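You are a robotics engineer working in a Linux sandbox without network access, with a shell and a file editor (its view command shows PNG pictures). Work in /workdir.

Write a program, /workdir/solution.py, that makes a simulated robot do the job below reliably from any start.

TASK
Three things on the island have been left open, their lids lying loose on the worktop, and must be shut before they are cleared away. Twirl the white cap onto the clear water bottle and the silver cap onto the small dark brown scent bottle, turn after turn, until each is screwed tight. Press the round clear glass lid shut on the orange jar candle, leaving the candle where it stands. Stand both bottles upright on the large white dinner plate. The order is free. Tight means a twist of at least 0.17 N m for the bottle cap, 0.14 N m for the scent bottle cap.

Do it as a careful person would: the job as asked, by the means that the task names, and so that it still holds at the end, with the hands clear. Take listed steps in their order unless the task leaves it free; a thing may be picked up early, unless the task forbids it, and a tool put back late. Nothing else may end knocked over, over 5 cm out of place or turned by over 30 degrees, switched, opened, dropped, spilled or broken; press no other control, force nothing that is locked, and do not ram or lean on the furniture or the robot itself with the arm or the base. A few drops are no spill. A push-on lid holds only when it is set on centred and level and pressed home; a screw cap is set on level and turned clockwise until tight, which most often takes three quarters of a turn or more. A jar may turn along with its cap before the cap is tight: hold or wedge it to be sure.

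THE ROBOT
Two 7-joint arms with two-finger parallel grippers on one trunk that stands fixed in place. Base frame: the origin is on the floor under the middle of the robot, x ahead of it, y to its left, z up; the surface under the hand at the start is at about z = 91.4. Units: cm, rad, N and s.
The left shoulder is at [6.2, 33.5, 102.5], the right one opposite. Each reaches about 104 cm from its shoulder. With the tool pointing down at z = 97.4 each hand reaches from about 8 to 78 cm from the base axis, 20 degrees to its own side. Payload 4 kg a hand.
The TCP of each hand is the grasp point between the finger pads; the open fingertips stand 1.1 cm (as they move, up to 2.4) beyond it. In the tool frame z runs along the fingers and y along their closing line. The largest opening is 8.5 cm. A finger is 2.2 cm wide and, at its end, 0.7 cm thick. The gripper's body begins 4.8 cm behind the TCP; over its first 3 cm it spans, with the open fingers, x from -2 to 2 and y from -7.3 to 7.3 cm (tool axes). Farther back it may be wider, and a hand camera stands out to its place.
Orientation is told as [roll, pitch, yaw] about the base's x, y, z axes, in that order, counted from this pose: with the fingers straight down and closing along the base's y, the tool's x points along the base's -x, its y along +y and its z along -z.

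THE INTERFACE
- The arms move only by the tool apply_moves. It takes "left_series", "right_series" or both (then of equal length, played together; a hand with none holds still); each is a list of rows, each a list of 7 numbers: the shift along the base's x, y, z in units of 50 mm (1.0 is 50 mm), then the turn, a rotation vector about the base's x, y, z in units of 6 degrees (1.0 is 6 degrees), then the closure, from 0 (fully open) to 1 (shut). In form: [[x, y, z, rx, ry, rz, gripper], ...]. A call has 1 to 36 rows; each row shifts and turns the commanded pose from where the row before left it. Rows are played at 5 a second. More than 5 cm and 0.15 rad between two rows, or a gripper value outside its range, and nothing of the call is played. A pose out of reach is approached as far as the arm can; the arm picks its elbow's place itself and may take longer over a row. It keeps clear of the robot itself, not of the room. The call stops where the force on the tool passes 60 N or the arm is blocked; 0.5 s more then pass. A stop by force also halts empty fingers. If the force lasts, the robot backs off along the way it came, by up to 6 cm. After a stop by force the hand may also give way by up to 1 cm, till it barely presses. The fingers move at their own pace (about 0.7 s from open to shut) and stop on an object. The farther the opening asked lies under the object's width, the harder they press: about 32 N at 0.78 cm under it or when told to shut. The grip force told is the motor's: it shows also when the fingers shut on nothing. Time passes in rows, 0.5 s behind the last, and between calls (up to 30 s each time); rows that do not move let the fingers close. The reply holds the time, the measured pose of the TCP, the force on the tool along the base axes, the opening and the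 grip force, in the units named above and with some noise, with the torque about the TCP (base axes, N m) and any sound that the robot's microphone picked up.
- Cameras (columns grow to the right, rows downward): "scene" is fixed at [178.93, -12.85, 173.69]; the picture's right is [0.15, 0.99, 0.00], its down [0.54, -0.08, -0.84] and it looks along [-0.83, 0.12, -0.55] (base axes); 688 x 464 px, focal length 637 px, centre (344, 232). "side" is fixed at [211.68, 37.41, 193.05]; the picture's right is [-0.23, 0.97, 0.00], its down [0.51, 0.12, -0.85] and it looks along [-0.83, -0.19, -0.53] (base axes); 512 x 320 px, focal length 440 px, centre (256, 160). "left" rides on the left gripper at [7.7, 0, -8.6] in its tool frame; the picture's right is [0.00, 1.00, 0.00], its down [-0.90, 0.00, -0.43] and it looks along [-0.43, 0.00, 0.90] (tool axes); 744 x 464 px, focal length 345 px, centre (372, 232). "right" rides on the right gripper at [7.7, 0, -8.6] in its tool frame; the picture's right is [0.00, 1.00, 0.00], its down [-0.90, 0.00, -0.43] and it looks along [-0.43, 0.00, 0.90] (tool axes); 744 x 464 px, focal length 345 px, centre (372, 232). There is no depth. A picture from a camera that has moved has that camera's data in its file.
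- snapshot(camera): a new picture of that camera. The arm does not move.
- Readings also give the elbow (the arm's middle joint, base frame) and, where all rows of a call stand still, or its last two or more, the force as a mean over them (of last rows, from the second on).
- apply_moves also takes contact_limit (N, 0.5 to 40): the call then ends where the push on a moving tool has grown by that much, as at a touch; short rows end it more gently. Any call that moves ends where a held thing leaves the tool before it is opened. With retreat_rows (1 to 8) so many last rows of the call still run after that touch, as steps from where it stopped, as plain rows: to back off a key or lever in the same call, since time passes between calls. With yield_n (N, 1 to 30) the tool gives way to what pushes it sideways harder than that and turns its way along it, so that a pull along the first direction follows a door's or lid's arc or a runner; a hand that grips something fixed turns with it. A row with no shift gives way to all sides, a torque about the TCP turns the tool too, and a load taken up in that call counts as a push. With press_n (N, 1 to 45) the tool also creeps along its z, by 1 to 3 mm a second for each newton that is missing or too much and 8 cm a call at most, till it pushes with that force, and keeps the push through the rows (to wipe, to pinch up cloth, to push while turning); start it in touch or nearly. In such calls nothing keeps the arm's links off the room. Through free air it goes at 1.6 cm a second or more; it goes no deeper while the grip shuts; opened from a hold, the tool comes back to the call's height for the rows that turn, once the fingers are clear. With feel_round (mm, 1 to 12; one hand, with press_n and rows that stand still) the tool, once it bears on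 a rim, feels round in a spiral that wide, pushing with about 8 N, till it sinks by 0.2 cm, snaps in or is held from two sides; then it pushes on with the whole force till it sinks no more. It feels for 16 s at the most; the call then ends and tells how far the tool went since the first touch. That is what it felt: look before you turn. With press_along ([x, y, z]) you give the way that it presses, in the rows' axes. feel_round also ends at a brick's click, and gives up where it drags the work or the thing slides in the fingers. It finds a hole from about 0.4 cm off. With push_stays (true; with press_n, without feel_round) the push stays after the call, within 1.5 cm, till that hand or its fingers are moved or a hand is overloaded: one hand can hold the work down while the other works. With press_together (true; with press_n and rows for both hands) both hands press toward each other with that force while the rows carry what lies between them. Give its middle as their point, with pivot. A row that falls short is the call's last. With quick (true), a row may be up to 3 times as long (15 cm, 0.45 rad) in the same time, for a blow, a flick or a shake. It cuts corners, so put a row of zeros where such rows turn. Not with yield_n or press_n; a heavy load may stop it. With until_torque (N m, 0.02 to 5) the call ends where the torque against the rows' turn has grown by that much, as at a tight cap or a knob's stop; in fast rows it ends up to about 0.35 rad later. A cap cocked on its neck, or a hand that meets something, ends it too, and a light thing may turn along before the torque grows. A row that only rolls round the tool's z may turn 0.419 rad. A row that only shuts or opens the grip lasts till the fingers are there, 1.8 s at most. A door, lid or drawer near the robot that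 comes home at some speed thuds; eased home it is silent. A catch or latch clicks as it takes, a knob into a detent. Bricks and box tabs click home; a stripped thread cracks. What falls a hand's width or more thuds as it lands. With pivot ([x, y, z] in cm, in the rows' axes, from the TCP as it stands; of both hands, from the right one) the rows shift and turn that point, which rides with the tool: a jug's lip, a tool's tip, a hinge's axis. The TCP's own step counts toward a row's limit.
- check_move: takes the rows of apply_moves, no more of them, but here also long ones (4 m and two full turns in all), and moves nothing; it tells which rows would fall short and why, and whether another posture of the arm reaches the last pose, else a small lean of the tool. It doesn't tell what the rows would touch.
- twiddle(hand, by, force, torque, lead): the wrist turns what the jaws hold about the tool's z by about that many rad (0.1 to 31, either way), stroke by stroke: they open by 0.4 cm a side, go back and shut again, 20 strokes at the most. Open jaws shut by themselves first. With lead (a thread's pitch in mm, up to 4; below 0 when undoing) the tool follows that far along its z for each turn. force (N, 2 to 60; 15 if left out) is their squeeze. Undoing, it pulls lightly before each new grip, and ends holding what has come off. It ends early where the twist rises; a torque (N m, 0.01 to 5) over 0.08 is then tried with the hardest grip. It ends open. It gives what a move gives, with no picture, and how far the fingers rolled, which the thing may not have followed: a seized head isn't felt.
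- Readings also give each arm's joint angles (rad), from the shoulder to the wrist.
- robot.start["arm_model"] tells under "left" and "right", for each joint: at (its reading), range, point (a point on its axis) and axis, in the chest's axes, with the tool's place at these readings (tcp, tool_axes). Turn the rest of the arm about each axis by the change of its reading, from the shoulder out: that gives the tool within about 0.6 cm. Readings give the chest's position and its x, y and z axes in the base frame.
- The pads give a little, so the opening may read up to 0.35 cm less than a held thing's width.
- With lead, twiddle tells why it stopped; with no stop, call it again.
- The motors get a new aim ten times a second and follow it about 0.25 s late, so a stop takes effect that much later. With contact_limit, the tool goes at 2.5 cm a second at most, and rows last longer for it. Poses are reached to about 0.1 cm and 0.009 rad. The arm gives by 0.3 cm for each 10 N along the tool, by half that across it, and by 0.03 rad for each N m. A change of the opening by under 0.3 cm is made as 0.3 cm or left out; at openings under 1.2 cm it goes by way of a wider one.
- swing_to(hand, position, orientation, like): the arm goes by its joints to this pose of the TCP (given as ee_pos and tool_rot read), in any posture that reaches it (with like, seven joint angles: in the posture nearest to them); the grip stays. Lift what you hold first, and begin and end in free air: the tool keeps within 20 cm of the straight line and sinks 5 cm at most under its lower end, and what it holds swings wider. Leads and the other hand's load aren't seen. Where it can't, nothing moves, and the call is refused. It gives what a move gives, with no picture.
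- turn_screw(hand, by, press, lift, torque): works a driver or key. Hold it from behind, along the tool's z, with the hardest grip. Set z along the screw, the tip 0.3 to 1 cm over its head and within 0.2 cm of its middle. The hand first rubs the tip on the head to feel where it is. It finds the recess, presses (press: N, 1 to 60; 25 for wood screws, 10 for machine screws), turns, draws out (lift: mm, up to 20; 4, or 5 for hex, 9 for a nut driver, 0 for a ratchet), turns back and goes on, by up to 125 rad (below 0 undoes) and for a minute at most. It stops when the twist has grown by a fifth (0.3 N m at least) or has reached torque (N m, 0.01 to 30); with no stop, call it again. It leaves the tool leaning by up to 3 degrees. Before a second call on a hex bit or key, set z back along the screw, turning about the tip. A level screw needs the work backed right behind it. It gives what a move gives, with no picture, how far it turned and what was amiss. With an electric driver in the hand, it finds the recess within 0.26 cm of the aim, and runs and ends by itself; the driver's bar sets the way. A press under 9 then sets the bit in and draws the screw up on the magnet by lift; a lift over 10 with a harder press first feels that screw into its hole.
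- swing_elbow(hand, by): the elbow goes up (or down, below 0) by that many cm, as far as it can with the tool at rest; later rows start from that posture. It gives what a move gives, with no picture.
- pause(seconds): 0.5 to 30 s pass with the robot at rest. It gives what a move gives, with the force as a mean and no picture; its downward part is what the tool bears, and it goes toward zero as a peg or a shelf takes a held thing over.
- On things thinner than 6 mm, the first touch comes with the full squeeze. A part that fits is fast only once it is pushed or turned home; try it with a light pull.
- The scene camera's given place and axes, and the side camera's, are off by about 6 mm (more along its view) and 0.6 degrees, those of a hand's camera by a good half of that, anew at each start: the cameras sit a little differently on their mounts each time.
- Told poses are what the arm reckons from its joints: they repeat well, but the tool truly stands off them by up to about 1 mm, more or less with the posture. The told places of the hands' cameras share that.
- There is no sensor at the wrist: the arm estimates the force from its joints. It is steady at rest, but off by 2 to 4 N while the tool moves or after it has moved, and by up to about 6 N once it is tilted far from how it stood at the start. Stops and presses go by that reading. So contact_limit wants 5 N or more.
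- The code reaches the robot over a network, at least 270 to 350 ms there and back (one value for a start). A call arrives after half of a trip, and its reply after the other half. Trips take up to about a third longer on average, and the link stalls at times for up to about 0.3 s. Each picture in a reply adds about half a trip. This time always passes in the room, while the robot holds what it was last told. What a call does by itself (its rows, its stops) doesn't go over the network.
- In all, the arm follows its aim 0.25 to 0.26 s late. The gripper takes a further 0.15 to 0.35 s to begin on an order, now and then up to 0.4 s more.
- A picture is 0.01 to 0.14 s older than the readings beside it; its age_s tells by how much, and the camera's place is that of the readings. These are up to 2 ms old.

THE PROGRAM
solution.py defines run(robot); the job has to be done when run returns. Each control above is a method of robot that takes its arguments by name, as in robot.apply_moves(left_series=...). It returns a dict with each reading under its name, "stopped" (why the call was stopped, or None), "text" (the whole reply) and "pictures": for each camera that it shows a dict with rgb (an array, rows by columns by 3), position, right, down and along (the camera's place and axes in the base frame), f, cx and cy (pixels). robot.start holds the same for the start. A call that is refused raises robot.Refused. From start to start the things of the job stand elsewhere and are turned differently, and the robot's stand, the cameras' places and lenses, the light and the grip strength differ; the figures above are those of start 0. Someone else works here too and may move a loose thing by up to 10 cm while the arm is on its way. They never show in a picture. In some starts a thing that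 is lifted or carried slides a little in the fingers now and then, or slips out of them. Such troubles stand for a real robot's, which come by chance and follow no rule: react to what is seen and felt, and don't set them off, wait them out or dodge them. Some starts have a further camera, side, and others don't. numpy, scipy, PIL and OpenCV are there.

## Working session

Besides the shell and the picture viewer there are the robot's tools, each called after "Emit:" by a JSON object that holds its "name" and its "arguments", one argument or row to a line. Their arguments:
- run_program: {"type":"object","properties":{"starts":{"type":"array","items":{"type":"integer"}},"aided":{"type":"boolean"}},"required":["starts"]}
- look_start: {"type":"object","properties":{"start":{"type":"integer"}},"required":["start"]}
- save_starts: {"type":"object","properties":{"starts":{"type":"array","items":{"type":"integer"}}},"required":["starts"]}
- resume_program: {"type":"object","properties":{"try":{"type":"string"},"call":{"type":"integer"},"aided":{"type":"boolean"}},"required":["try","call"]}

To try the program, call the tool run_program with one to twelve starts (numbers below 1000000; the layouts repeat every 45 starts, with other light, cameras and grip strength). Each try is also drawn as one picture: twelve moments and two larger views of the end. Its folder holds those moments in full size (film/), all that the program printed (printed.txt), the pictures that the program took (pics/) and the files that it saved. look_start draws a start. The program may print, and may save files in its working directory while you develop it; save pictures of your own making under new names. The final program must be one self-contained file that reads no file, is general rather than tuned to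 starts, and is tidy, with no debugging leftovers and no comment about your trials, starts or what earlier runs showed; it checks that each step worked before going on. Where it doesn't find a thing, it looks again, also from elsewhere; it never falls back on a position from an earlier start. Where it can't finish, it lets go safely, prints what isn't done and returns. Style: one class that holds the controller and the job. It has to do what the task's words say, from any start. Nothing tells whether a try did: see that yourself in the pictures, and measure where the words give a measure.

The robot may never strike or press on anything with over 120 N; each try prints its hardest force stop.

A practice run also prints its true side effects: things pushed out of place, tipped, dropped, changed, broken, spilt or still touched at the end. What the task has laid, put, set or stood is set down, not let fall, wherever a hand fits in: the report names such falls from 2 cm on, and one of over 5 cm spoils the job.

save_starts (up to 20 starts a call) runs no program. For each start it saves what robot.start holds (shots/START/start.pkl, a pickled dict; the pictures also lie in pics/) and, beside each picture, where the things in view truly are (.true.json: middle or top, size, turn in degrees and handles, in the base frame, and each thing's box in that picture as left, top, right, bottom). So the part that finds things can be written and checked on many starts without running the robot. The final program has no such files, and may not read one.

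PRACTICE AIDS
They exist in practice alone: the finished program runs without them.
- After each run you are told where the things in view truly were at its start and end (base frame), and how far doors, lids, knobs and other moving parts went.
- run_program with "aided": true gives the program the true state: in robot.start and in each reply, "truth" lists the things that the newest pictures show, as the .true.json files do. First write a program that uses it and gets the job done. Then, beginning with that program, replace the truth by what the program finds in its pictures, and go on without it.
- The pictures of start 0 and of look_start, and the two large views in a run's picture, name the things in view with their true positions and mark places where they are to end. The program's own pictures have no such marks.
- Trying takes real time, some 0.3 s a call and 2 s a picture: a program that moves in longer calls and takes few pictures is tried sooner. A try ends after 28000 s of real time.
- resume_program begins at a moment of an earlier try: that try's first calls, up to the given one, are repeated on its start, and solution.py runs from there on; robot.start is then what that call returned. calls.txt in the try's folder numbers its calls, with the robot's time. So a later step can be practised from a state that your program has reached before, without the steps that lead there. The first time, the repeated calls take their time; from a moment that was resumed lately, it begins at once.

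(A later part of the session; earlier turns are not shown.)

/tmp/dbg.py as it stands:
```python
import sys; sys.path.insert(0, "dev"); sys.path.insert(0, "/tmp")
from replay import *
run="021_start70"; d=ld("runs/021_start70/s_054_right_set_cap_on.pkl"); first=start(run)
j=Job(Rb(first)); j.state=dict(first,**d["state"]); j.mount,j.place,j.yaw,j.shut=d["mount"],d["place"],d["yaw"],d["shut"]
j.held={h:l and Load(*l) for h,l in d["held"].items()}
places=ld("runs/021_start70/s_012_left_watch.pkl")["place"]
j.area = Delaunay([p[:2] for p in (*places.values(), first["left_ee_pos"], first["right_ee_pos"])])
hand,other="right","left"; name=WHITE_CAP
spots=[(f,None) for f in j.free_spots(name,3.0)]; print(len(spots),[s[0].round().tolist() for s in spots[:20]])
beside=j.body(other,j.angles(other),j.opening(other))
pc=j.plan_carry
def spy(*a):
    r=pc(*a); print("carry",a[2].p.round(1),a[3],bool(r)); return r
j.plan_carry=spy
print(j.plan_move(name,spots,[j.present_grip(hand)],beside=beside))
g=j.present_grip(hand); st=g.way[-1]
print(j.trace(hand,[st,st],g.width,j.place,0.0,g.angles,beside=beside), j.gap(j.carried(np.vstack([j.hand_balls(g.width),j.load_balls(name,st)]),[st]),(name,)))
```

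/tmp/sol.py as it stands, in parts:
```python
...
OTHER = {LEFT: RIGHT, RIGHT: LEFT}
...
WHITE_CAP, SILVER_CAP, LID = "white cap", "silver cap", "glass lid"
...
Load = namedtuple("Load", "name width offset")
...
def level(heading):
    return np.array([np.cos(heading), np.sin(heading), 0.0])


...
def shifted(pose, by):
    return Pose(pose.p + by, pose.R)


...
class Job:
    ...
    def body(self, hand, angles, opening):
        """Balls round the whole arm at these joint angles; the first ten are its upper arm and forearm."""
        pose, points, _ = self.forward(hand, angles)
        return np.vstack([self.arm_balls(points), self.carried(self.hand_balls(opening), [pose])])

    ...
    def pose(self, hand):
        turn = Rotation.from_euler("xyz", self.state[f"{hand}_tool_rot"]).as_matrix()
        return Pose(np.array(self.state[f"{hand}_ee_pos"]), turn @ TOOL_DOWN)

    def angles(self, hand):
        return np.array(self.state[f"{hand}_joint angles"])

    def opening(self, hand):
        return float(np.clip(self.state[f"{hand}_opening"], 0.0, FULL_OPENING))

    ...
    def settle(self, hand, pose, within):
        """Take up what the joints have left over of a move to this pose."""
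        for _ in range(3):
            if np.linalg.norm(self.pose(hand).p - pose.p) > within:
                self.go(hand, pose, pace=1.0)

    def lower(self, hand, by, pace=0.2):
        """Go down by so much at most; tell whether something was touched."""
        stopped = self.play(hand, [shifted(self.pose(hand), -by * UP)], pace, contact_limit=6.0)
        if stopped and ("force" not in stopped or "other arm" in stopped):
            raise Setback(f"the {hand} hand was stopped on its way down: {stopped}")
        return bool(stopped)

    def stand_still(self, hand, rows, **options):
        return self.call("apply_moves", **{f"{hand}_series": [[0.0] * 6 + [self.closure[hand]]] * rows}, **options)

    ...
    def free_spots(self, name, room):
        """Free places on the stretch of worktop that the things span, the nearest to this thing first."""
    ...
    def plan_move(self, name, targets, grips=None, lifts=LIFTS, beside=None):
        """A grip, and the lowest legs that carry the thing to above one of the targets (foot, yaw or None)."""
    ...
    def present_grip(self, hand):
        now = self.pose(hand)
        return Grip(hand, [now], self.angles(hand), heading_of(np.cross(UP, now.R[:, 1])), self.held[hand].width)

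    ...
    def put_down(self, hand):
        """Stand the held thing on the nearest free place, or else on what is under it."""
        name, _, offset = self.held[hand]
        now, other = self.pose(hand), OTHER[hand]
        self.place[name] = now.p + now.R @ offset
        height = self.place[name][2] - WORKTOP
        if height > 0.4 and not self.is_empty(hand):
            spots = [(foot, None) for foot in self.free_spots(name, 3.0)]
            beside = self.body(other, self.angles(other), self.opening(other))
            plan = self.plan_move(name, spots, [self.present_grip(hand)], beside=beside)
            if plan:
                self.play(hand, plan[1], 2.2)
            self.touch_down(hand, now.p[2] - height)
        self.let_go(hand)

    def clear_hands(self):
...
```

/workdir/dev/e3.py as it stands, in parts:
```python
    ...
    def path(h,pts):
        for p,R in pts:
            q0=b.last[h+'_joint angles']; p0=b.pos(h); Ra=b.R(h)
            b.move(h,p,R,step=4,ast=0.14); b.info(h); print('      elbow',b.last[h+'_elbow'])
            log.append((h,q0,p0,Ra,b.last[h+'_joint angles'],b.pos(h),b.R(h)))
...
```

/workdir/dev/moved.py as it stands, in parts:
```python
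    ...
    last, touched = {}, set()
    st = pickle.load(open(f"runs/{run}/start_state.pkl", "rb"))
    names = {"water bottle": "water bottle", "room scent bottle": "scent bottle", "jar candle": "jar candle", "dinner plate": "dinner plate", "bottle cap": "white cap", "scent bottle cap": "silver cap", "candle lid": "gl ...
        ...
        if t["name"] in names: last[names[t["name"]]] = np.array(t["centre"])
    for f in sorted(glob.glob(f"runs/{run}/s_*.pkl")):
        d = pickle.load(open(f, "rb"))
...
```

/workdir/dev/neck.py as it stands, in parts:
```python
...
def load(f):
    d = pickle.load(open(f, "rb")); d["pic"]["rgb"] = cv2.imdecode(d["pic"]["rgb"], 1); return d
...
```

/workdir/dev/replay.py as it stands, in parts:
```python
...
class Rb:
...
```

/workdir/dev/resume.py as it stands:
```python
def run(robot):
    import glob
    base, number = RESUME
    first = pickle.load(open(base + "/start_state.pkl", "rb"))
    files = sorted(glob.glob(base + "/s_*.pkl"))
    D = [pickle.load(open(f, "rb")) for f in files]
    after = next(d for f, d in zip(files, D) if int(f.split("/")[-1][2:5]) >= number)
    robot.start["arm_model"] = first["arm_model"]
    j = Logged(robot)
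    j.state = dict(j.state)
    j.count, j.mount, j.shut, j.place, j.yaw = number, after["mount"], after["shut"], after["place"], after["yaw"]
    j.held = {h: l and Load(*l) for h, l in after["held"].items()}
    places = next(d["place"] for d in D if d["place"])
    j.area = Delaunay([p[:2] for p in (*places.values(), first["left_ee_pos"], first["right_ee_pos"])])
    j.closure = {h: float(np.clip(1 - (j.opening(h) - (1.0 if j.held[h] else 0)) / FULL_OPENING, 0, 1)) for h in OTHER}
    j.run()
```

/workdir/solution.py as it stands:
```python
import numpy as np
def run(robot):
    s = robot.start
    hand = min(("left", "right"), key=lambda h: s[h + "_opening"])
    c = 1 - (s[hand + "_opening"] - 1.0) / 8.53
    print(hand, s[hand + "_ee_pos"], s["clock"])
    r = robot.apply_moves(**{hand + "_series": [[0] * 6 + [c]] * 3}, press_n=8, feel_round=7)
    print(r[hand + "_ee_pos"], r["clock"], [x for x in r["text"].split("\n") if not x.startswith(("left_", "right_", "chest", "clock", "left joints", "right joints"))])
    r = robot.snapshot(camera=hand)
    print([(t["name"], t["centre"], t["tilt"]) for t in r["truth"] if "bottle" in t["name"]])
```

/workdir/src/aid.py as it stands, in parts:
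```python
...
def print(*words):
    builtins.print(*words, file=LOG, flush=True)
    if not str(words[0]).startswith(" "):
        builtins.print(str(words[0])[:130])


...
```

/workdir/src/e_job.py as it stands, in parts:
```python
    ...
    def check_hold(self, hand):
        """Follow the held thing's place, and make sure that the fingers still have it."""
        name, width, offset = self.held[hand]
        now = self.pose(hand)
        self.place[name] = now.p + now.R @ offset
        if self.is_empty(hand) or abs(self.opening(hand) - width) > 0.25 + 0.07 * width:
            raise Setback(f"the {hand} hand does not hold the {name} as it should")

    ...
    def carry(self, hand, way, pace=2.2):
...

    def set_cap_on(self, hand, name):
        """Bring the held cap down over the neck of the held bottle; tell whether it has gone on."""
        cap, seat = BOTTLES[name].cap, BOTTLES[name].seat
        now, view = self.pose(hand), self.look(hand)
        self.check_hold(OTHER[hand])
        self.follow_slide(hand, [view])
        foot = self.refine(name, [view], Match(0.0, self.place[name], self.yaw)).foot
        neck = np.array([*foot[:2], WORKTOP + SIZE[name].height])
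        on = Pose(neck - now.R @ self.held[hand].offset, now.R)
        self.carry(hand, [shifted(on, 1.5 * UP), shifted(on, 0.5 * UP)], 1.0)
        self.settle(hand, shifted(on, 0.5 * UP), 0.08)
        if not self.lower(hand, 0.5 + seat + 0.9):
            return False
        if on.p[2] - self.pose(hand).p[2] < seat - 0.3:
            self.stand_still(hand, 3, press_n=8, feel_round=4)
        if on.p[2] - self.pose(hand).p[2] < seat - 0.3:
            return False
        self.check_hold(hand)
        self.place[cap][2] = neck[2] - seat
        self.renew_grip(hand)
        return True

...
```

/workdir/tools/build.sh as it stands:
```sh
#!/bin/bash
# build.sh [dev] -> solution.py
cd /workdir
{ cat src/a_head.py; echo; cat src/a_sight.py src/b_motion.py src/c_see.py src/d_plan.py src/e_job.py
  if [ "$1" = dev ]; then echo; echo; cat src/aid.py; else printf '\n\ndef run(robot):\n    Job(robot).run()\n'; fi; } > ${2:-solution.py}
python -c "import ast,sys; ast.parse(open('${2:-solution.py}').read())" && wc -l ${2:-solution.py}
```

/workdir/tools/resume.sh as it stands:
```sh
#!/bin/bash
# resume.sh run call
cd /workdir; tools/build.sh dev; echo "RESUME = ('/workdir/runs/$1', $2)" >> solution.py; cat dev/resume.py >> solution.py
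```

```bash
cd /workdir; python - <<'E'
import re
p='src/e_job.py'; s=open(p).read()
old=s[s.index("            spots = [(foot, None) for foot in self.free_spots(name, 3.0)]"):s.index("            self.touch_down(hand, now.p[2] - height)")]
new='''            beside = self.body(other, self.angles(other), self.opening(other))
            for foot in self.free_spots(name, 3.0):
                plan = self.plan_move(name, [(foot, None)], [self.present_grip(hand)], beside=beside)
                if plan:
                    self.play(hand, plan[1], 2.2)
                    break
'''
s=s.replace(old,new); open(p,'w').write(s)
E
tools/build.sh "" /tmp/sol.py; cat > dev/putback.py <<'E'
import sys; sys.path.insert(0, "dev"); sys.path.insert(0, "/tmp")
from replay import *
class J(Job):
    def play(s,hand,poses,pace,**k): s.log="to %s"%poses[-1].p.round()
    def touch_down(s,*a): pass
    def let_go(s,*a): pass
    def is_empty(s,h): return False
for f in sorted(glob.glob("runs/0*/s_*%s.pkl"%sys.argv[1])):
    if int(f[5:8])<16: continue
    run=f.split("/")[1]; d=pickle.load(open(f,"rb")); hand=d["camera"]
    if hand not in OTHER or not d["held"][hand] or d["held"][hand][0]==LID: continue
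    first=pickle.load(open(f"runs/{run}/start_state.pkl","rb"))
    j=J(Rb(first)); j.state=dict(first,**d["state"]); j.mount,j.place,j.yaw,j.shut=d["mount"],d["place"],d["yaw"],d["shut"]
    j.held={h:l and Load(*l) for h,l in d["held"].items()}
    places=next(p for p in (pickle.load(open(g,"rb"))["place"] for g in sorted(glob.glob(f"runs/{run}/s_*.pkl"))) if p)
    j.area = Delaunay([p[:2] for p in (*places.values(), first["left_ee_pos"], first["right_ee_pos"])])
    j.log="NONE"; t=time.time(); j.put_down(hand); print(f[5:24],j.held[hand].name,j.pose(hand).p.round(),j.log,"%.0fs"%(time.time()-t),flush=True)
E
(OMP_NUM_THREADS=1 timeout 500 python dev/putback.py set_cap_on > /tmp/pb1.txt 2>&1 &  OMP_NUM_THREADS=1 timeout 500 python dev/putback.py watch > /tmp/pb2.txt 2>&1; wait); wc -l /tmp/pb?.txt; grep -c NONE /tmp/pb?.txt; cat /tmp/pb1.txt | head -90; grep NONE /tmp/pb2.txt; sort -t' ' -k1 /tmp/pb2.txt | awk '{print $NF}' | sort -n | tail -3
```

```text
1358 /tmp/sol.py
   78 /tmp/pb1.txt
   64 /tmp/pb2.txt
  142 total
/tmp/pb1.txt:1
/tmp/pb2.txt:0
016_start26/s_028_r white cap [ 42.  -5. 115.] to [ 43. -15. 115.] 0s
016_start26/s_085_l silver cap [ 56.  11. 109.] to [ 43.   9. 109.] 0s
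016_start27/s_043_r white cap [ 51. -19. 115.] to [ 58. -30. 115.] 0s
016_start27/s_099_l silver cap [ 48.  -0. 109.] to [ 42.   6. 109.] 0s
016_start28/s_046_r white cap [ 51. -19. 115.] to [ 50. -26. 115.] 0s
016_start28/s_086_l silver cap [ 39. -10. 109.] to [ 38.  -2. 109.] 0s
016_start29/s_045_r white cap [ 48. -10. 115.] to [ 55. -17. 115.] 0s
016_start29/s_099_l silver cap [ 56.  20. 109.] to [ 47.  23. 109.] 0s
016_start30/s_028_r white cap [ 29. -20. 115.] to [ 43. -21. 115.] 0s
016_start30/s_082_l silver cap [ 57.  16. 109.] to [ 47.  15. 109.] 0s
016_start31/s_045_r white cap [ 35. -24. 115.] to [ 46. -15. 115.] 0s
016_start31/s_050_r white cap [ 35. -24. 115.] to [ 46. -15. 115.] 0s
016_start31/s_088_l silver cap [ 34.   9. 109.] to [ 46.   9. 109.] 0s
016_start32/s_046_r white cap [ 39. -19. 115.] to [ 49. -22. 115.] 0s
016_start32/s_083_l silver cap [ 44.  -1. 110.] to [ 37.   2. 110.] 0s
016_start33/s_028_r white cap [ 46. -12. 115.] to [ 49. -20. 115.] 0s
016_start33/s_080_r silver cap [ 37. -21. 109.] to [ 45. -28. 109.] 0s
016_start34/s_028_r white cap [ 42. -28. 115.] to [ 30. -19. 115.] 0s
016_start34/s_083_l silver cap [ 33.  -5. 109.] to [ 26.   1. 109.] 0s
016_start37/s_027_r white cap [ 50. -26. 115.] to [ 60. -18. 115.] 0s
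016_start37/s_090_l silver cap [ 53.  11. 109.] to [ 60.  18. 109.] 0s
016_start38/s_046_r white cap [ 51. -16. 115.] to [ 62. -23. 115.] 0s
016_start38/s_100_l silver cap [ 39.   7. 109.] to [ 50.   9. 109.] 0s
019_start30/s_032_r white cap [ 29. -20. 115.] to [ 43. -21. 115.] 0s
019_start30/s_088_l silver cap [ 57.  16. 109.] to [ 47.  15. 109.] 0s
019_start33/s_030_r white cap [ 46. -12. 115.] to [ 49. -20. 115.] 0s
019_start33/s_081_r silver cap [ 36. -21. 109.] to [ 45. -28. 109.] 0s
019_start40/s_047_r white cap [ 52. -19. 115.] to [ 43. -26. 115.] 0s
019_start40/s_101_r silver cap [ 52.  -7. 109.] to [ 51. -14. 109.] 0s
019_start43/s_047_r white cap [ 44. -14. 115.] to [ 54.  -4. 115.] 0s
019_start43/s_101_l silver cap [ 51.  21. 109.] to [ 42.  24. 109.] 0s
019_start44/s_051_r white cap [ 39.  -6. 115.] to [ 38. -16. 115.] 0s
019_start44/s_089_l silver cap [ 48.  15. 109.] to [ 41.  20. 109.] 0s
019_start60/s_028_r white cap [ 47. -27. 115.] to [ 59. -28. 115.] 0s
019_start60/s_123_r silver cap [ 53.  -5. 110.] to [ 47. -11. 110.] 0s
019_start61/s_028_r white cap [ 46. -34. 115.] to [ 35. -26. 115.] 0s
019_start61/s_062_r silver cap [ 36.   2. 109.] to [ 35.  -6. 109.] 0s
019_start62/s_030_r white cap [ 39. -17. 115.] to [ 33. -22. 115.] 0s
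019_start62/s_086_l silver cap [ 32.  -2. 109.] to [ 33.   6. 109.] 0s
019_start63/s_030_r white cap [ 43. -21. 115.] to [ 57. -16. 115.] 0s
019_start63/s_068_l silver cap [ 50.   5. 109.] to [ 44.  12. 109.] 0s
019_start64/s_046_r white cap [ 43.  -4. 115.] to [ 38. -14. 115.] 0s
019_start64/s_103_l silver cap [ 40.  -8. 109.] to [ 42.   2. 109.] 0s
019_start65/s_050_r white cap [ 40.   1. 115.] to [ 46.  -5. 115.] 0s
019_start65/s_088_l silver cap [ 53.   2. 109.] to [ 46.   7. 109.] 0s
020_start39/s_052_r white cap [ 45. -22. 115.] to [ 32. -21. 115.] 0s
020_start39/s_107_l silver cap [ 35.  -4. 109.] to [ 33.   3. 109.] 0s
020_start66/s_059_r white cap [ 47. -10. 115.] to [ 53. -17. 115.] 0s
020_start66/s_136_l silver cap [ 51.   1. 109.] to [ 45.   7. 109.] 0s
020_start67/s_031_r white cap [ 34.  -3. 115.] to [ 41. -10. 115.] 0s
020_start67/s_087_l silver cap [ 43.   4. 109.] to [ 37.  10. 109.] 0s
020_start68/s_043_r white cap [ 45. -26. 115.] to [ 56. -18. 115.] 0s
020_start69/s_030_r white cap [ 40.   2. 115.] to [ 41.  -6. 115.] 0s
020_start69/s_121_l silver cap [ 50.  15. 109.] to [ 41.  18. 109.] 0s
020_start70/s_030_r white cap [ 49. -29. 115.] to [ 37. -26. 115.] 0s
020_start70/s_084_r silver cap [ 43.   0. 109.] to [ 37.  -6. 109.] 0s
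020_start71/s_030_r white cap [ 41.  -5. 115.] to [ 43. -15. 115.] 0s
020_start71/s_127_l silver cap [ 56.  10. 109.] to [ 47.   9. 109.] 0s
020_start71/s_135_l silver cap [ 56.  11. 110.] to [ 43.   9. 110.] 0s
020_start72/s_046_r white cap [ 51. -19. 115.] to [ 62. -26. 115.] 0s
020_start72/s_052_r white cap [ 51. -19. 115.] to [ 62. -26. 115.] 0s
020_start72/s_108_l silver cap [ 52.   4. 109.] NONE 2s
020_start73/s_065_r white cap [ 51. -19. 115.] to [ 46. -26. 115.] 0s
020_start73/s_134_l silver cap [ 39. -10. 109.] to [ 38.  -2. 109.] 0s
020_start74/s_047_r white cap [ 48. -11. 115.] to [ 55. -17. 115.] 0s
020_start74/s_116_l silver cap [ 55.  20. 109.] to [ 43.  19. 109.] 0s
020_start75/s_031_r white cap [ 29. -20. 115.] to [ 44. -21. 115.] 0s
020_start75/s_087_l silver cap [ 57.  16. 109.] to [ 48.  15. 109.] 0s
020_start76/s_113_r white cap [ 35. -24. 115.] to [ 46. -27. 115.] 0s
020_start76/s_122_r white cap [ 35. -24. 115.] to [ 46. -27. 115.] 0s
020_start76/s_162_l silver cap [ 34.   9. 109.] to [ 46.   9. 109.] 0s
021_start68/s_042_r white cap [ 45. -26. 115.] to [ 56. -30. 115.] 0s
021_start68/s_051_r white cap [ 45. -26. 115.] to [ 56. -30. 115.] 0s
021_start68/s_139_l silver cap [ 46.   4. 109.] to [ 52.  10. 109.] 0s
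021_start70/s_029_r white cap [ 49. -28. 115.] to [ 37. -26. 115.] 0s
021_start70/s_037_r white cap [ 49. -28. 115.] to [ 41.  -6. 115.] 1s
021_start70/s_044_r white cap [ 49. -29. 115.] to [ 41.  -6. 115.] 1s
021_start70/s_054_r white cap [ 49. -28. 115.] to [ 41.  -6. 115.] 1s
first=pickle.load(open(f"runs/{run}/start_state.pkl","rb"))
last):
~~~~^^^^^^^^^^^^^^^^^^^^^^^^^^^^^^^^^^^^
```

```bash
cd /workdir; sed -e 's/021_start70/020_start72/g; s/s_054_right_set_cap_on/s_108_left_set_cap_on/; s/hand,other="right","left"; name=WHITE_CAP/hand,other="left","right"; name=SILVER_CAP/' /tmp/dbg.py > /tmp/dbg2.py; ls runs/020_start72 | head -14; sed -i 's#ld("runs/020_start72/s_012_left_watch.pkl")#ld(sorted(glob.glob("runs/020_start72/s_*watch.pkl"))[0])#' /tmp/dbg2.py; cat >> /tmp/dbg2.py <<'E'
balls=np.vstack([j.body(hand,j.angles(hand),3.0)])
print((np.linalg.norm(balls[:, None, :3] - beside[:, :3], axis=2) - beside[:, 3] - balls[:, 3:]).min(), j.place)
E
python /tmp/dbg2.py | tail -8; tail -8 /tmp/pb2.txt
```

```text
calls.txt
film
film.png
log.txt
pics
printed.txt
s_002_left_survey.pkl
s_004_left_survey.pkl
s_007_right_survey.pkl
s_009_right_survey.pkl
s_012_left_watch.pkl
s_013_scene_watch.pkl
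s_015_left_confirm.pkl
s_021_left_watch.pkl
carry [ 50.  -14.1  94. ] 24.0 False
carry [ 54.  -14.1  94. ] 24.0 False
carry [ 50. -14.  94.] 24.0 False
carry [ 54. -14.  94.] 24.0 False
carry [ 54. -14.  94.] 24.0 False
None
None 3.019930569824723
2.2638599847928456 {'dinner plate': array([74.6 , 17.25, 91.4 ]), 'jar candle': array([93.7, -6.8, 91.4]), 'scent bottle': array([54.16924986,  1.97110476, 91.40010734]), 'water bottle': array([78.48752689, 15.18914225, 92.        ]), 'glass lid': array([ 74.9 , -30.05,  91.4 ]), 'silver cap': array([ 51.63478222,   3.68637579, 106.82003791])}
016_start38/s_075_r scent bottle [ 41.   6. 103.] to [ 41.   6. 103.] 0s
016_start38/s_122_l scent bottle [ 74.  24. 104.] to [ 70.  21. 104.] 0s
016_start38/s_125_l scent bottle [ 87.  31. 104.] to [ 82.  13. 104.] 0s
Traceback (most recent call last):
  File "/workdir/dev/putback.py", line 12, in <module>
    first=pickle.load(open(f"runs/{run}/start_state.pkl","rb"))
                      ~~~~^^^^^^^^^^^^^^^^^^^^^^^^^^^^^^^^^^^^
FileNotFoundError: [Errno 2] No such file or directory: 'runs/018_start29/start_state.pkl'
```

```bash
cd /workdir; python - <<'E'
p='src/e_job.py'; s=open(p).read()
s=s.replace('''            beside = self.body(other, self.angles(other), self.opening(other))
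''','''            beside = self.body(other, self.angles(other), self.opening(other)) - [0, 0, 0, 1.5]
''')
old=s[s.index("        self.carry(hand, [shifted(on, 1.5 * UP), shifted(on, 0.5 * UP)], 1.0)"):s.index("        self.place[cap][2] = neck[2] - seat")]
new='''        self.carry(hand, [shifted(on, 1.5 * UP)], 1.0)
        for aside in (np.zeros(3), *(0.22 * level(angle) for angle in np.radians((0, 180, 60, 240, 120, 300)))):
            if self.try_neck(hand, shifted(on, aside), seat):
                break
        else:
            if not self.try_neck(hand, on, seat, feel=True):
                return False
'''
s=s.replace(old,new)
s=s.replace('''    def set_cap_on(self, hand, name):
''','''    def try_neck(self, hand, on, seat, feel=False):
        """Lower the held cap through this pose, and tell whether it has sunk over the neck."""
        over = shifted(on, 0.5 * UP)
        self.carry(hand, [shifted(self.pose(hand), (over.p - self.pose(hand).p) * UP), over], 1.0)
        self.settle(hand, over, 0.08)
        touched = self.lower(hand, 0.5 + seat + 0.9)
        if touched and feel:
            self.stand_still(hand, 3, press_n=8, feel_round=4)
        self.check_hold(hand)
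        return touched and on.p[2] - self.pose(hand).p[2] > seat - 0.3

    def set_cap_on(self, hand, name):
''')
open(p,'w').write(s)
E
sed -n '/def try_neck/,/def renew_grip/p' src/e_job.py
```

```text
    def try_neck(self, hand, on, seat, feel=False):
        """Lower the held cap through this pose, and tell whether it has sunk over the neck."""
        over = shifted(on, 0.5 * UP)
        self.carry(hand, [shifted(self.pose(hand), (over.p - self.pose(hand).p) * UP), over], 1.0)
        self.settle(hand, over, 0.08)
        touched = self.lower(hand, 0.5 + seat + 0.9)
        if touched and feel:
            self.stand_still(hand, 3, press_n=8, feel_round=4)
        self.check_hold(hand)
        return touched and on.p[2] - self.pose(hand).p[2] > seat - 0.3

    def set_cap_on(self, hand, name):
        """Bring the held cap down over the neck of the held bottle; tell whether it has gone on."""
        cap, seat = BOTTLES[name].cap, BOTTLES[name].seat
        now, view = self.pose(hand), self.look(hand)
        self.check_hold(OTHER[hand])
        self.follow_slide(hand, [view])
        foot = self.refine(name, [view], Match(0.0, self.place[name], self.yaw)).foot
        neck = np.array([*foot[:2], WORKTOP + SIZE[name].height])
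        on = Pose(neck - now.R @ self.held[hand].offset, now.R)
        self.carry(hand, [shifted(on, 1.5 * UP)], 1.0)
        for aside in (np.zeros(3), *(0.22 * level(angle) for angle in np.radians((0, 180, 60, 240, 120, 300)))):
            if self.try_neck(hand, shifted(on, aside), seat):
                break
        else:
            if not self.try_neck(hand, on, seat, feel=True):
                return False
        self.place[cap][2] = neck[2] - seat
        self.renew_grip(hand)
        return True

    def renew_grip(self, hand):
```

```bash
cd /workdir; python - <<'E'
p='src/e_job.py'; s=open(p).read()
old=s[s.index("        for aside in (np.zeros(3), *(0.22"):s.index("        self.place[cap][2] = neck[2] - seat")]
new='''        aims = [on, *(shifted(on, 0.22 * level(angle)) for angle in np.radians((0, 180, 60, 240, 120, 300)))]
        if not any(self.try_neck(hand, aim, seat) for aim in aims) and not self.try_neck(hand, on, seat, feel=True):
            return False
'''
s=s.replace(old,new)
open(p,'w').write(s)
E
tools/resume.sh 021_start70 53
```

```text
1456 solution.py
```

Emit:
{"name": "resume_program", "arguments": {
  "try": "021_start70",
  "call": 53,
  "aided": true
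}}

```text
start 70: the program ran to its end; ended at 687 s after 180 calls; force stops 0; side effects: none; picture: runs/023_start70/film.png
truly, at the start (base frame, cm): room scent bottle middle [33.6, 1.6, 97.6], turned 135.0 degrees; jar candle middle [39.1, -16.6, 97.1], turned 103.0 degrees; dinner plate middle [68.9, 10.4, 92.6], turned -4.0 degrees; water bottle middle [52.2, -28.2, 100.5], turned 175.0 degrees; scent bottle cap middle [32.6, 10.0, 92.2], turned -90.0 degrees; bottle cap middle [32.6, -30.0, 92.0], turned -90.0 degrees
truly, at the end (base frame, cm): room scent bottle middle [65.3, 11.0, 98.2], turned 160.0 degrees; jar candle middle [39.1, -16.6, 97.1], turned 103.0 degrees; dinner plate middle [68.9, 10.4, 92.6], turned -4.0 degrees; water bottle middle [72.8, 7.8, 101.2], turned -123.0 degrees; bottle cap middle [72.8, 7.8, 110.0], turned 95.0 degrees; scent bottle cap middle [65.3, 11.0, 103.9], turned 67.0 degrees; candle lid middle [39.1, -16.6, 102.8], turned -22.0 degrees
truly, parts that move: spray button slides from 0 (shut) to 3 (open) mm: -0 at the start, -0 to -0 on the way, -0 at the end; spray head slides from 0 (shut) to 70 (open) mm: -0 at the start, -0 to -0 on the way, -0 at the end
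The job is done.
```

```bash
cd /workdir; head -12 runs/023_start70/log.txt | cut -c1-200; grep -n "try_neck\|set_cap_on\|twirl\|saw.*bottle" runs/023_start70/log.txt | sed 's/ q=\[[^]]*\]//' | cut -c1-220
```

```text
  #54 t=236 clear_hands/put_down r  p=[44.63, -6.11, 115.21] w=3.17 gf=27 F=[0.5, 0.0, -0.1] q=[0.1, 0.5, -1.0, 1.0, 0.4, 1.8, 1.3]  (17s)
  #55 t=244 touch_down/lower r {'contact_limit': 6.0} p=[44.6, -6.13, 102.63] w=3.17 gf=27 F=[-1.3, 1.9, 0.6] q=[0.1, 0.6, -0.9, 1.4, 0.4, 1.4, 1.2]  (23s)
  #56 t=250 touch_down/lower r {'contact_limit': 6.0} p=[44.57, -6.11, 94.14] w=3.17 gf=27 F=[-0.2, -0.4, 0.6] q=[0.1, 0.6, -0.9, 1.6, 0.5, 1.2, 1.1] stopped in row 27 (right hand): touch (16s)
  #57 t=251 let_go/set_jaws r  p=[44.58, -6.1, 94.14] w=4.95 gf=0 F=[0.1, -0.2, -0.1] q=[0.1, 0.6, -0.9, 1.6, 0.5, 1.2, 1.1]  (4s)
  #58 t=253 put_down/let_go r  p=[44.59, -6.15, 97.65] w=4.95 gf=0 F=[-0.1, 0.6, -0.3] q=[0.1, 0.6, -0.9, 1.5, 0.5, 1.3, 1.1]  (3s)
  #59 t=255 clear_hands/rise r  p=[44.57, -6.1, 124.39] w=4.95 gf=0 F=[-1.5, 0.6, -1.3] q=[0.1, 0.4, -1.0, 0.8, 0.4, 1.9, 1.3]  (4s)
  #60 t=260 park/fly r  p=[29.16, -60.73, 128.28] w=4.95 gf=0 F=[-0.1, 0.8, -0.6] q=[-1.0, 0.0, -0.2, 1.1, -0.0, 1.8, 0.0]  (10s)
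  #61 t=261 let_go/set_jaws l  p=[52.17, -28.22, 98.2] w=8.51 gf=0 F=[1.2, 1.5, -2.7] q=[0.3, 1.1, -0.4, 1.2, -1.3, 0.9, 2.2]  (2s)
  #62 t=263 put_down/let_go l  p=[52.86, -24.39, 98.95] w=8.51 gf=0 F=[1.3, 2.3, -2.0] q=[0.3, 1.1, -0.4, 1.3, -1.3, 1.0, 2.2]  (2s)
  #63 t=265 clear_hands/rise l  p=[52.89, -24.42, 124.36] w=8.51 gf=0 F=[0.8, 2.0, -3.3] q=[0.3, 0.8, -0.4, 0.9, -1.2, 1.1, 1.6]  (3s)
  #64 t=269 survey/fly l  p=[42.04, 17.89, 133.93] w=8.51 gf=0 F=[0.3, 1.6, -0.6] q=[0.3, -0.0, -0.2, 1.0, 0.1, 1.7, -0.2]  (4s)
  #66 t=273 survey/fly l  p=[67.93, 12.14, 131.23] w=8.51 gf=0 F=[0.7, 1.1, -1.1] q=[0.3, 0.3, -0.1, 0.9, 0.1, 1.2, -0.1]  (3s)
29:   saw water bottle [52.4, -28.1, 91.4] s=0.74 err=[0.15, 0.0, 0.0]
43:   saw water bottle [52.4, -28.1, 91.4] s=1.21 err=[0.06, 0.18, 0.0]
44:  #95 t=345 set_cap_on/carry r  p=[52.45, -28.09, 113.7] w=3.12 gf=25 F=[0.8, -0.2, 0.0]  (5s)
45:  #96 t=346 try_neck/carry r  p=[52.46, -28.09, 112.8] w=3.12 gf=25 F=[1.6, -1.3, -0.6]  (4s)
46:  #97 t=349 try_neck/lower r {'contact_limit': 6.0} p=[52.47, -28.1, 112.2] w=3.12 gf=25 F=[0.0, 0.1, 0.1] stopped in row 7 (right hand): touch (6s)
47:  #98 t=350 try_neck/carry r  p=[52.61, -28.16, 112.72] w=3.12 gf=25 F=[0.6, 0.4, -1.7]  (4s)
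48:  #99 t=352 try_neck/lower r {'contact_limit': 6.0} p=[52.6, -28.14, 112.2] w=3.12 gf=25 F=[0.5, 0.4, 0.3] stopped in row 6 (right hand): touch (6s)
49:  #100 t=353 try_neck/carry r  p=[52.27, -28.1, 112.73] w=3.12 gf=24 F=[1.6, 0.0, -2.3]  (3s)
50:  #101 t=355 try_neck/lower r {'contact_limit': 6.0} p=[52.21, -28.07, 112.19] w=3.12 gf=24 F=[0.0, 0.6, -0.5] stopped in row 6 (right hand): touch (5s)
51:  #102 t=356 try_neck/carry r  p=[52.6, -27.97, 112.69] w=3.12 gf=24 F=[-1.1, 0.7, -2.0]  (3s)
52:  #103 t=358 try_neck/settle r  p=[52.47, -27.93, 112.73] w=3.12 gf=24 F=[-1.1, 0.8, -1.9]  (3s)
53:  #104 t=360 try_neck/lower r {'contact_limit': 6.0} p=[52.49, -27.94, 112.18] w=3.12 gf=25 F=[-1.3, 0.6, 0.4] stopped in row 6 (right hand): touch (6s)
54:  #105 t=361 try_neck/carry r  p=[52.37, -28.34, 112.79] w=3.12 gf=24 F=[-0.5, 1.9, -1.1]  (3s)
55:  #106 t=364 try_neck/lower r {'contact_limit': 6.0} p=[52.37, -28.28, 111.55] w=3.12 gf=24 F=[-0.5, -0.7, -0.4] stopped in row 10 (right hand): touch (6s)
56:  #107 t=394 cap_bottle/twirl r {'by': 12.0, 'torque': 0.32, 'lead': 3.0} p=[52.26, -28.14, 111.33] w=4.75 gf=0 F=[-1.1, 0.3, -0.7] fingers rolled: 4.625; strokes: 4; stopped: the twist at the wrist rose to the torque
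67:   saw water bottle [72.6, 8.1, 92.0] s=1.06 err=[-0.18, 0.3, 0.0]
73:   saw scent bottle [33.7, 1.7, 91.4] s=1.21 err=[0.1, 0.15, 0.0] yaw err 0
81:   saw scent bottle [44.6, 2.0, 91.3] s=1.24 err=[0.1, 0.0, -0.15] yaw err 1
87:   saw scent bottle [44.6, 1.9, 91.3] s=1.09 err=[0.1, -0.15, -0.15] yaw err -1
99:   saw scent bottle [44.7, 2.1, 91.2] s=1.08 err=[0.15, 0.16, -0.15] yaw err 1
100:  #159 t=505 set_cap_on/carry r  p=[44.75, 2.02, 107.92] w=2.68 gf=23 F=[-1.4, 0.8, -1.2]  (4s)
101:  #160 t=506 try_neck/carry r  p=[44.71, 2.04, 107.01] w=2.68 gf=23 F=[-0.6, 0.6, -0.8]  (3s)
102:  #161 t=508 try_neck/lower r {'contact_limit': 6.0} p=[44.71, 2.05, 106.48] w=2.68 gf=23 F=[-0.1, 0.7, -0.6] stopped in row 7 (right hand): touch (6s)
103:  #162 t=509 try_neck/carry r  p=[45.0, 2.1, 106.94] w=2.68 gf=23 F=[-0.4, 1.0, -1.8]  (3s)
104:  #163 t=511 try_neck/lower r {'contact_limit': 6.0} p=[44.97, 2.09, 106.47] w=2.68 gf=23 F=[0.3, 1.1, -0.8] stopped in row 6 (right hand): touch (5s)
105:  #164 t=513 try_neck/carry r  p=[44.53, 2.06, 106.95] w=2.68 gf=24 F=[0.9, 0.4, -1.7]  (3s)
106:  #165 t=516 try_neck/lower r {'contact_limit': 6.0} p=[44.57, 2.0, 105.43] w=2.68 gf=23 F=[0.0, -1.6, 0.3] stopped in row 11 (right hand): touch (8s)
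107:  #166 t=545 cap_bottle/twirl r {'by': 12.0, 'torque': 0.29000000000000004, 'lead': 3.0} p=[44.53, 1.98, 105.15] w=4.07 gf=0 F=[-0.1, -1.2, -1.0] fingers rolled: 4.451; strokes: 4; stopped: the twist at the wrist ros
118:   saw scent bottle [65.3, 11.0, 92.0] s=0.97 err=[0.03, -0.02, 0.0] yaw err 2
```

```bash
cd /workdir; tools/build.sh dev; tools/build.sh "" /tmp/sol.py; cat tools/mockall.sh; (OMP_NUM_THREADS=1 nohup tools/mockall.sh > /tmp/mock0.txt 2>&1 &)
```

```text
1456 solution.py
1364 /tmp/sol.py
#!/bin/bash
F=a_head.py,a_sight.py,b_motion.py,c_see.py,d_plan.py,e_job.py
(timeout 560 python3 tools/mock.py $F 0 22 $1 $2 > /tmp/m1.txt 2>&1 &  timeout 560 python3 tools/mock.py $F 22 45 $1 $2 > /tmp/m2.txt 2>&1; wait); cat /tmp/m1.txt /tmp/m2.txt
```

Emit:
{"name": "run_program", "arguments": {
  "starts": [77,78,79,80,81,82,83,84,85,86,87,88],
  "aided": true
}}

```text
start 77: the program ran to its end; ended at 485 s after 195 calls; force stops 0; side effects: none; picture: runs/024_start77/film.png
truly, at the start (base frame, cm): room scent bottle middle [46.0, -2.7, 97.6], turned -70.0 degrees; jar candle middle [99.1, -11.0, 97.1], turned -155.0 degrees; dinner plate middle [99.5, 17.1, 92.6], turned -83.0 degrees; water bottle middle [43.4, -14.6, 100.5], turned -10.0 degrees; scent bottle cap middle [50.8, 10.0, 92.2], turned -90.0 degrees; bottle cap middle [50.8, -30.0, 92.0], turned -90.0 degrees
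truly, at the end (base frame, cm): room scent bottle middle [95.8, 16.9, 98.2], turned -11.0 degrees; jar candle middle [99.1, -11.0, 97.1], turned -155.0 degrees; dinner plate middle [99.5, 17.1, 92.6], turned -83.0 degrees; water bottle middle [103.6, 15.1, 101.2], turned 30.0 degrees; candle lid middle [99.1, -11.0, 102.7], turned -79.0 degrees
truly, parts that move: spray button slides from 0 (shut) to 3 (open) mm: -0 at the start, -0 to -0 on the way, -0 at the end; spray head slides from 0 (shut) to 70 (open) mm: -0 at the start, -0 to -0 on the way, -0 at the end
The job is done.

start 78: the program ran to its end; ended at 379 s after 161 calls; force stops 0; side effects: none; picture: runs/024_start78/film.png
truly, at the start (base frame, cm): room scent bottle middle [39.6, -19.6, 97.6], turned -95.0 degrees; jar candle middle [91.9, -20.4, 97.1], turned 115.0 degrees; dinner plate middle [72.0, 15.0, 92.6], turned -141.0 degrees; water bottle middle [48.6, -10.9, 100.5], turned -118.0 degrees; scent bottle cap middle [47.0, 8.4, 92.2], turned -90.0 degrees; bottle cap middle [47.0, -31.6, 92.0], turned -90.0 degrees
truly, at the end (base frame, cm): room scent bottle middle [67.9, 15.5, 98.2], turned -15.0 degrees; jar candle middle [91.9, -20.4, 97.1], turned 115.0 degrees; dinner plate middle [72.0, 15.0, 92.6], turned -141.0 degrees; water bottle middle [75.8, 12.9, 101.2], turned -95.0 degrees; bottle cap middle [75.8, 12.9, 110.0], turned 48.0 degrees; candle lid middle [91.9, -20.4, 102.7], turned -89.0 degrees; scent bottle cap middle [67.9, 15.5, 103.9], turned 17.0 degrees
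truly, parts that move: spray button slides from 0 (shut) to 3 (open) mm: -0 at the start, -0 to -0 on the way, -0 at the end; spray head slides from 0 (shut) to 70 (open) mm: -0 at the start, -0 to -0 on the way, -0 at the end
The job is done.

start 79: the program ran to its end; ended at 407 s after 155 calls; force stops 0; side effects: none; picture: runs/024_start79/film.png
truly, at the start (base frame, cm): room scent bottle middle [32.0, -6.3, 97.6], turned 87.0 degrees; jar candle middle [69.3, 1.6, 97.1], turned -2.0 degrees; dinner plate middle [49.2, 32.1, 92.6], turned -87.0 degrees; water bottle middle [44.6, -27.5, 100.5], turned 77.0 degrees; bottle cap middle [26.3, -20.0, 92.0], turned -90.0 degrees; scent bottle cap middle [26.3, 20.0, 92.2], turned -90.0 degrees
truly, at the end (base frame, cm): room scent bottle middle [45.6, 31.8, 98.2], turned 40.0 degrees; jar candle middle [69.3, 1.6, 97.1], turned -2.0 degrees; dinner plate middle [49.2, 32.1, 92.6], turned -87.0 degrees; water bottle middle [53.2, 30.9, 101.2], turned 126.0 degrees; candle lid middle [69.3, 1.6, 102.8], turned -73.0 degrees; scent bottle cap middle [45.6, 31.8, 103.9], turned -68.0 degrees; paper towel middle [93.7, -35.7, 107.1], its own corners [[100.0, -35.9, 93.9], [86.5, -33.8, 93.3], [95.5, -44.1, 116.3], [99.8, -35.8, 121.4]], 20% lying open; bottle cap middle [53.2, 30.9, 110.0], turned 24.0 degrees
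truly, parts that move: spray button slides from 0 (shut) to 3 (open) mm: -0 at the start, -0 to -0 on the way, -0 at the end; spray head slides from 0 (shut) to 70 (open) mm: -0 at the start, -0 to -0 on the way, -0 at the end; tap spout turns from 0 (shut) to 90 (open) degrees: -31.3 at the start, -31.3 to -31.3 on the way, -31.3 at the end
The job is done.

start 80: the program ran to its end; ended at 430 s after 160 calls; force stops 0; side effects: none; picture: runs/024_start80/film.png
truly, at the start (base frame, cm): room scent bottle middle [35.9, 6.5, 97.6], turned -3.0 degrees; jar candle middle [90.6, -23.3, 97.1], turned 70.0 degrees; dinner plate middle [91.9, 20.8, 92.6], turned 125.0 degrees; water bottle middle [38.6, -30.7, 100.5], turned 173.0 degrees; scent bottle cap middle [48.2, 10.0, 92.2], turned -90.0 degrees; bottle cap middle [48.2, -30.0, 92.0], turned -90.0 degrees
truly, at the end (base frame, cm): room scent bottle middle [88.1, 20.8, 98.2], turned 88.0 degrees; jar candle middle [90.6, -23.3, 97.1], turned 70.0 degrees; dinner plate middle [91.9, 20.8, 92.6], turned 125.0 degrees; water bottle middle [96.3, 19.0, 101.2], turned -138.0 degrees; candle lid middle [90.6, -23.3, 102.7], turned -88.0 degrees
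truly, parts that move: spray head slides from 0 (shut) to 70 (open) mm: -0 at the start, -0 to -0 on the way, -0 at the end; spray button slides from 0 (shut) to 3 (open) mm: -0 at the start, -0 to -0 on the way, -0 at the end
The job is done.

start 81: the program ran to its end; ended at 443 s after 177 calls; force stops 0; side effects: none; picture: runs/024_start81/film.png
truly, at the start (base frame, cm): room scent bottle middle [57.2, 7.0, 97.6], turned -107.0 degrees; jar candle middle [84.6, -7.3, 97.1], turned 72.0 degrees; dinner plate middle [88.6, 18.2, 92.6], turned 166.0 degrees; water bottle middle [35.6, -13.1, 100.5], turned -144.0 degrees; scent bottle cap middle [39.0, 10.0, 92.2], turned -90.0 degrees; bottle cap middle [39.0, -30.0, 92.0], turned -90.0 degrees
truly, at the end (base frame, cm): room scent bottle middle [85.0, 18.5, 98.2], turned -146.0 degrees; jar candle middle [84.6, -7.3, 97.1], turned 72.0 degrees; dinner plate middle [88.6, 18.2, 92.6], turned 166.0 degrees; water bottle middle [92.3, 16.2, 101.2], turned -88.0 degrees; candle lid middle [84.6, -7.3, 102.8], turned -76.0 degrees; bottle cap middle [92.3, 16.2, 110.0], turned 85.0 degrees; scent bottle cap middle [85.0, 18.5, 103.9], turned -29.0 degrees
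truly, parts that move: spray button slides from 0 (shut) to 3 (open) mm: -0 at the start, -0 to -0 on the way, -0 at the end; spray head slides from 0 (shut) to 70 (open) mm: -0 at the start, -0 to -0 on the way, -0 at the end
The job is done.

start 82: the program ran to its end; ended at 452 s after 180 calls; force stops 0; side effects: none; picture: runs/024_start82/film.png
truly, at the start (base frame, cm): room scent bottle middle [64.7, 12.3, 97.6], turned -9.0 degrees; jar candle middle [94.5, -20.3, 97.1], turned -83.0 degrees; dinner plate middle [94.6, 13.2, 92.6], turned -135.0 degrees; water bottle middle [53.1, -26.2, 100.5], turned 164.0 degrees; scent bottle cap middle [61.1, 20.0, 92.2], turned -90.0 degrees; bottle cap middle [61.1, -20.0, 92.0], turned -90.0 degrees
truly, at the end (base frame, cm): room scent bottle middle [91.2, 13.2, 98.2], turned -13.0 degrees; jar candle middle [94.5, -20.3, 97.1], turned -83.0 degrees; dinner plate middle [94.6, 13.2, 92.6], turned -135.0 degrees; water bottle middle [98.4, 11.3, 101.2], turned 174.0 degrees; candle lid middle [94.5, -20.3, 102.8], turned -93.0 degrees; paper towel middle [93.7, -35.7, 107.1], its own corners [[100.0, -35.9, 93.9], [86.5, -33.8, 93.3], [95.5, -44.1, 116.3], [99.8, -35.8, 121.4]], 20% lying open; bottle cap middle [98.4, 11.3, 110.0], turned 6.0 degrees; scent bottle cap middle [91.2, 13.2, 103.9], turned -9.0 degrees
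truly, parts that move: spray button slides from 0 (shut) to 3 (open) mm: -0 at the start, -0 to -0 on the way, -0 at the end; spray head slides from 0 (shut) to 70 (open) mm: -0 at the start, -0 to -0 on the way, -0 at the end; tap spout turns from 0 (shut) to 90 (open) degrees: -31.3 at the start, -31.3 to -31.3 on the way, -31.3 at the end
The job is done.

start 83: the program ran to its end; ended at 651 s after 261 calls; force stops 0; side effects: none; picture: runs/024_start83/film.png
truly, at the start (base frame, cm): room scent bottle middle [41.1, 5.8, 97.6], turned -32.0 degrees; jar candle middle [89.2, -6.4, 97.1], turned -108.0 degrees; dinner plate middle [91.0, 31.6, 92.6], turned -25.0 degrees; water bottle middle [68.1, -20.0, 100.5], turned 23.0 degrees; bottle cap middle [52.0, -26.9, 92.0], turned -90.0 degrees; scent bottle cap middle [52.0, 13.1, 92.2], turned -90.0 degrees
truly, at the end (base frame, cm): room scent bottle middle [87.0, 31.5, 98.2], turned 89.0 degrees; jar candle middle [89.2, -6.4, 97.1], turned -108.0 degrees; dinner plate middle [91.0, 31.6, 92.6], turned -25.0 degrees; water bottle middle [94.5, 30.1, 101.2], turned 41.0 degrees; candle lid middle [89.2, -6.4, 102.7], turned -93.0 degrees
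truly, parts that move: spray button slides from 0 (shut) to 3 (open) mm: -0 at the start, -0 to -0 on the way, -0 at the end; spray head slides from 0 (shut) to 70 (open) mm: -0 at the start, -0 to -0 on the way, -0 at the end
Setback: the scent bottle has slid too far down in the fingers.
Setback: the right hand did not arrive: stopped in row 8 (right hand): the held thing left the tool; the commanded pose is now the
The job is done.

start 84: the program ran to its end; ended at 461 s after 186 calls; force stops 0; side effects: none; picture: runs/024_start84/film.png
truly, at the start (base frame, cm): room scent bottle middle [36.7, -6.2, 97.6], turned 49.0 degrees; jar candle middle [60.1, -1.7, 97.1], turned -15.0 degrees; dinner plate middle [59.2, 29.2, 92.6], turned -108.0 degrees; water bottle middle [36.6, -20.2, 100.5], turned -80.0 degrees; scent bottle cap middle [28.5, 15.0, 92.2], turned -90.0 degrees; bottle cap middle [28.5, -25.0, 92.0], turned -90.0 degrees
truly, at the end (base frame, cm): room scent bottle middle [55.4, 28.7, 98.2], turned 33.0 degrees; jar candle middle [60.1, -1.7, 97.1], turned -15.0 degrees; dinner plate middle [59.2, 29.2, 92.6], turned -108.0 degrees; water bottle middle [63.5, 27.7, 101.2], turned -24.0 degrees; candle lid middle [60.1, -1.7, 102.8], turned -99.0 degrees
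truly, parts that move: spray button slides from 0 (shut) to 3 (open) mm: -0 at the start, -0 to -0 on the way, -0 at the end; spray head slides from 0 (shut) to 70 (open) mm: -0 at the start, -0 to -0 on the way, -0 at the end
The job is done.

start 85: the program ran to its end; ended at 453 s after 181 calls; force stops 0; side effects: none; picture: runs/024_start85/film.png
truly, at the start (base frame, cm): room scent bottle middle [60.7, -5.8, 97.6], turned 58.0 degrees; jar candle middle [75.4, -16.0, 97.1], turned -40.0 degrees; dinner plate middle [65.7, 23.1, 92.6], turned 56.0 degrees; water bottle middle [58.5, -17.6, 100.5], turned -42.0 degrees; scent bottle cap middle [34.1, 10.0, 92.2], turned -90.0 degrees; bottle cap middle [34.1, -30.0, 92.0], turned -90.0 degrees
truly, at the end (base frame, cm): room scent bottle middle [61.9, 23.0, 98.2], turned 98.0 degrees; jar candle middle [75.4, -16.0, 97.1], turned -40.0 degrees; dinner plate middle [65.7, 23.1, 92.6], turned 56.0 degrees; water bottle middle [69.5, 21.3, 101.2], turned -46.0 degrees; candle lid middle [75.4, -16.0, 102.7], turned -80.0 degrees; bottle cap middle [69.5, 21.3, 110.0], turned 44.0 degrees; scent bottle cap middle [61.9, 23.0, 103.9], turned 73.0 degrees
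truly, parts that move: spray button slides from 0 (shut) to 3 (open) mm: -0 at the start, -0 to -0 on the way, -0 at the end
The job is done.

start 86: the program ran to its end; ended at 602 s after 252 calls; force stops 0; side effects: none; picture: runs/024_start86/film.png
truly, at the start (base frame, cm): room scent bottle middle [29.7, -3.3, 97.6], turned 169.0 degrees; jar candle middle [69.5, -10.1, 97.1], turned -138.0 degrees; dinner plate middle [71.0, 20.9, 92.6], turned -128.0 degrees; water bottle middle [36.0, -25.5, 100.5], turned -26.0 degrees; scent bottle cap middle [27.9, 10.0, 92.2], turned -90.0 degrees; bottle cap middle [27.9, -30.0, 92.0], turned -90.0 degrees
truly, at the end (base frame, cm): room scent bottle middle [66.9, 21.2, 98.2], turned 113.0 degrees; jar candle middle [69.5, -10.1, 97.1], turned -138.0 degrees; dinner plate middle [71.0, 20.9, 92.6], turned -128.0 degrees; water bottle middle [74.8, 18.7, 101.2], turned 68.0 degrees; candle lid middle [69.5, -10.1, 102.8], turned -72.0 degrees; bottle cap middle [74.8, 18.7, 110.0], turned -136.0 degrees; scent bottle cap middle [66.9, 21.2, 103.9], turned -94.0 degrees
truly, parts that move: spray head slides from 0 (shut) to 70 (open) mm: -0 at the start, -0 to -0 on the way, -0 at the end; spray button slides from 0 (shut) to 3 (open) mm: -0 at the start, -0 to -0 on the way, -0 at the end
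The job is done.

start 87: the program ran to its end; ended at 432 s after 177 calls; force stops 0; side effects: none; picture: runs/024_start87/film.png
truly, at the start (base frame, cm): room scent bottle middle [44.8, 30.8, 97.6], turned 65.0 degrees; jar candle middle [96.6, -3.6, 97.1], turned -1.0 degrees; dinner plate middle [70.4, 32.1, 92.6], turned -91.0 degrees; water bottle middle [40.8, -10.5, 100.5], turned 0.0 degrees; scent bottle cap middle [48.8, 20.0, 92.2], turned -90.0 degrees; bottle cap middle [48.8, -20.0, 92.0], turned -90.0 degrees
truly, at the end (base frame, cm): room scent bottle middle [67.0, 31.3, 98.2], turned 47.0 degrees; jar candle middle [96.6, -3.6, 97.1], turned -1.0 degrees; dinner plate middle [70.4, 32.1, 92.6], turned -91.0 degrees; water bottle middle [74.3, 33.3, 101.2], turned 56.0 degrees; candle lid middle [96.6, -3.6, 102.7], turned -83.0 degrees; paper towel middle [93.8, -35.6, 107.1], its own corners [[100.0, -35.9, 93.9], [86.5, -33.7, 93.3], [95.5, -44.1, 116.3], [99.8, -35.8, 121.4]], 20% lying open
truly, parts that move: spray button slides from 0 (shut) to 3 (open) mm: -0 at the start, -0 to -0 on the way, -0 at the end; spray head slides from 0 (shut) to 70 (open) mm: -0 at the start, -0 to -0 on the way, -0 at the end; tap spout turns from 0 (shut) to 90 (open) degrees: -31.3 at the start, -31.3 to -31.3 on the way, -31.3 at the end
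The job is done.

start 88: the program ran to its end; ended at 438 s after 183 calls; force stops 0; side effects: none; picture: runs/024_start88/film.png
truly, at the start (base frame, cm): room scent bottle middle [44.6, 28.2, 97.6], turned 160.0 degrees; jar candle middle [61.2, -17.9, 97.1], turned -151.0 degrees; dinner plate middle [73.0, 9.3, 92.6], turned -54.0 degrees; water bottle middle [48.0, -17.7, 100.5], turned -43.0 degrees; bottle cap middle [38.9, -20.0, 92.0], turned -90.0 degrees; scent bottle cap middle [38.9, 20.0, 92.2], turned -90.0 degrees
truly, at the end (base frame, cm): room scent bottle middle [69.3, 9.9, 98.2], turned 109.0 degrees; jar candle middle [61.2, -17.9, 97.1], turned -151.0 degrees; dinner plate middle [73.0, 9.3, 92.6], turned -54.0 degrees; water bottle middle [76.8, 6.7, 101.2], turned -3.0 degrees; bottle cap middle [76.8, 6.7, 110.0], turned 166.0 degrees; candle lid middle [61.2, -17.9, 102.8], turned -102.0 degrees; scent bottle cap middle [69.3, 9.9, 103.9], turned 150.0 degrees
truly, parts that move: spray head slides from 0 (shut) to 70 (open) mm: -0 at the start, -0 to -0 on the way, -0 at the end; spray button slides from 0 (shut) to 3 (open) mm: -0 at the start, -0 to -0 on the way, -0 at the end; right base unit door turns from 0 (shut) to 108 (open) degrees: 0 at the start, 0 to 0 on the way, 0 at the end; left base unit door turns from 0 (shut) to 108 (open) degrees: 0 at the start, 0 to 0 on the way, 0 at the end
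The job is done.
```

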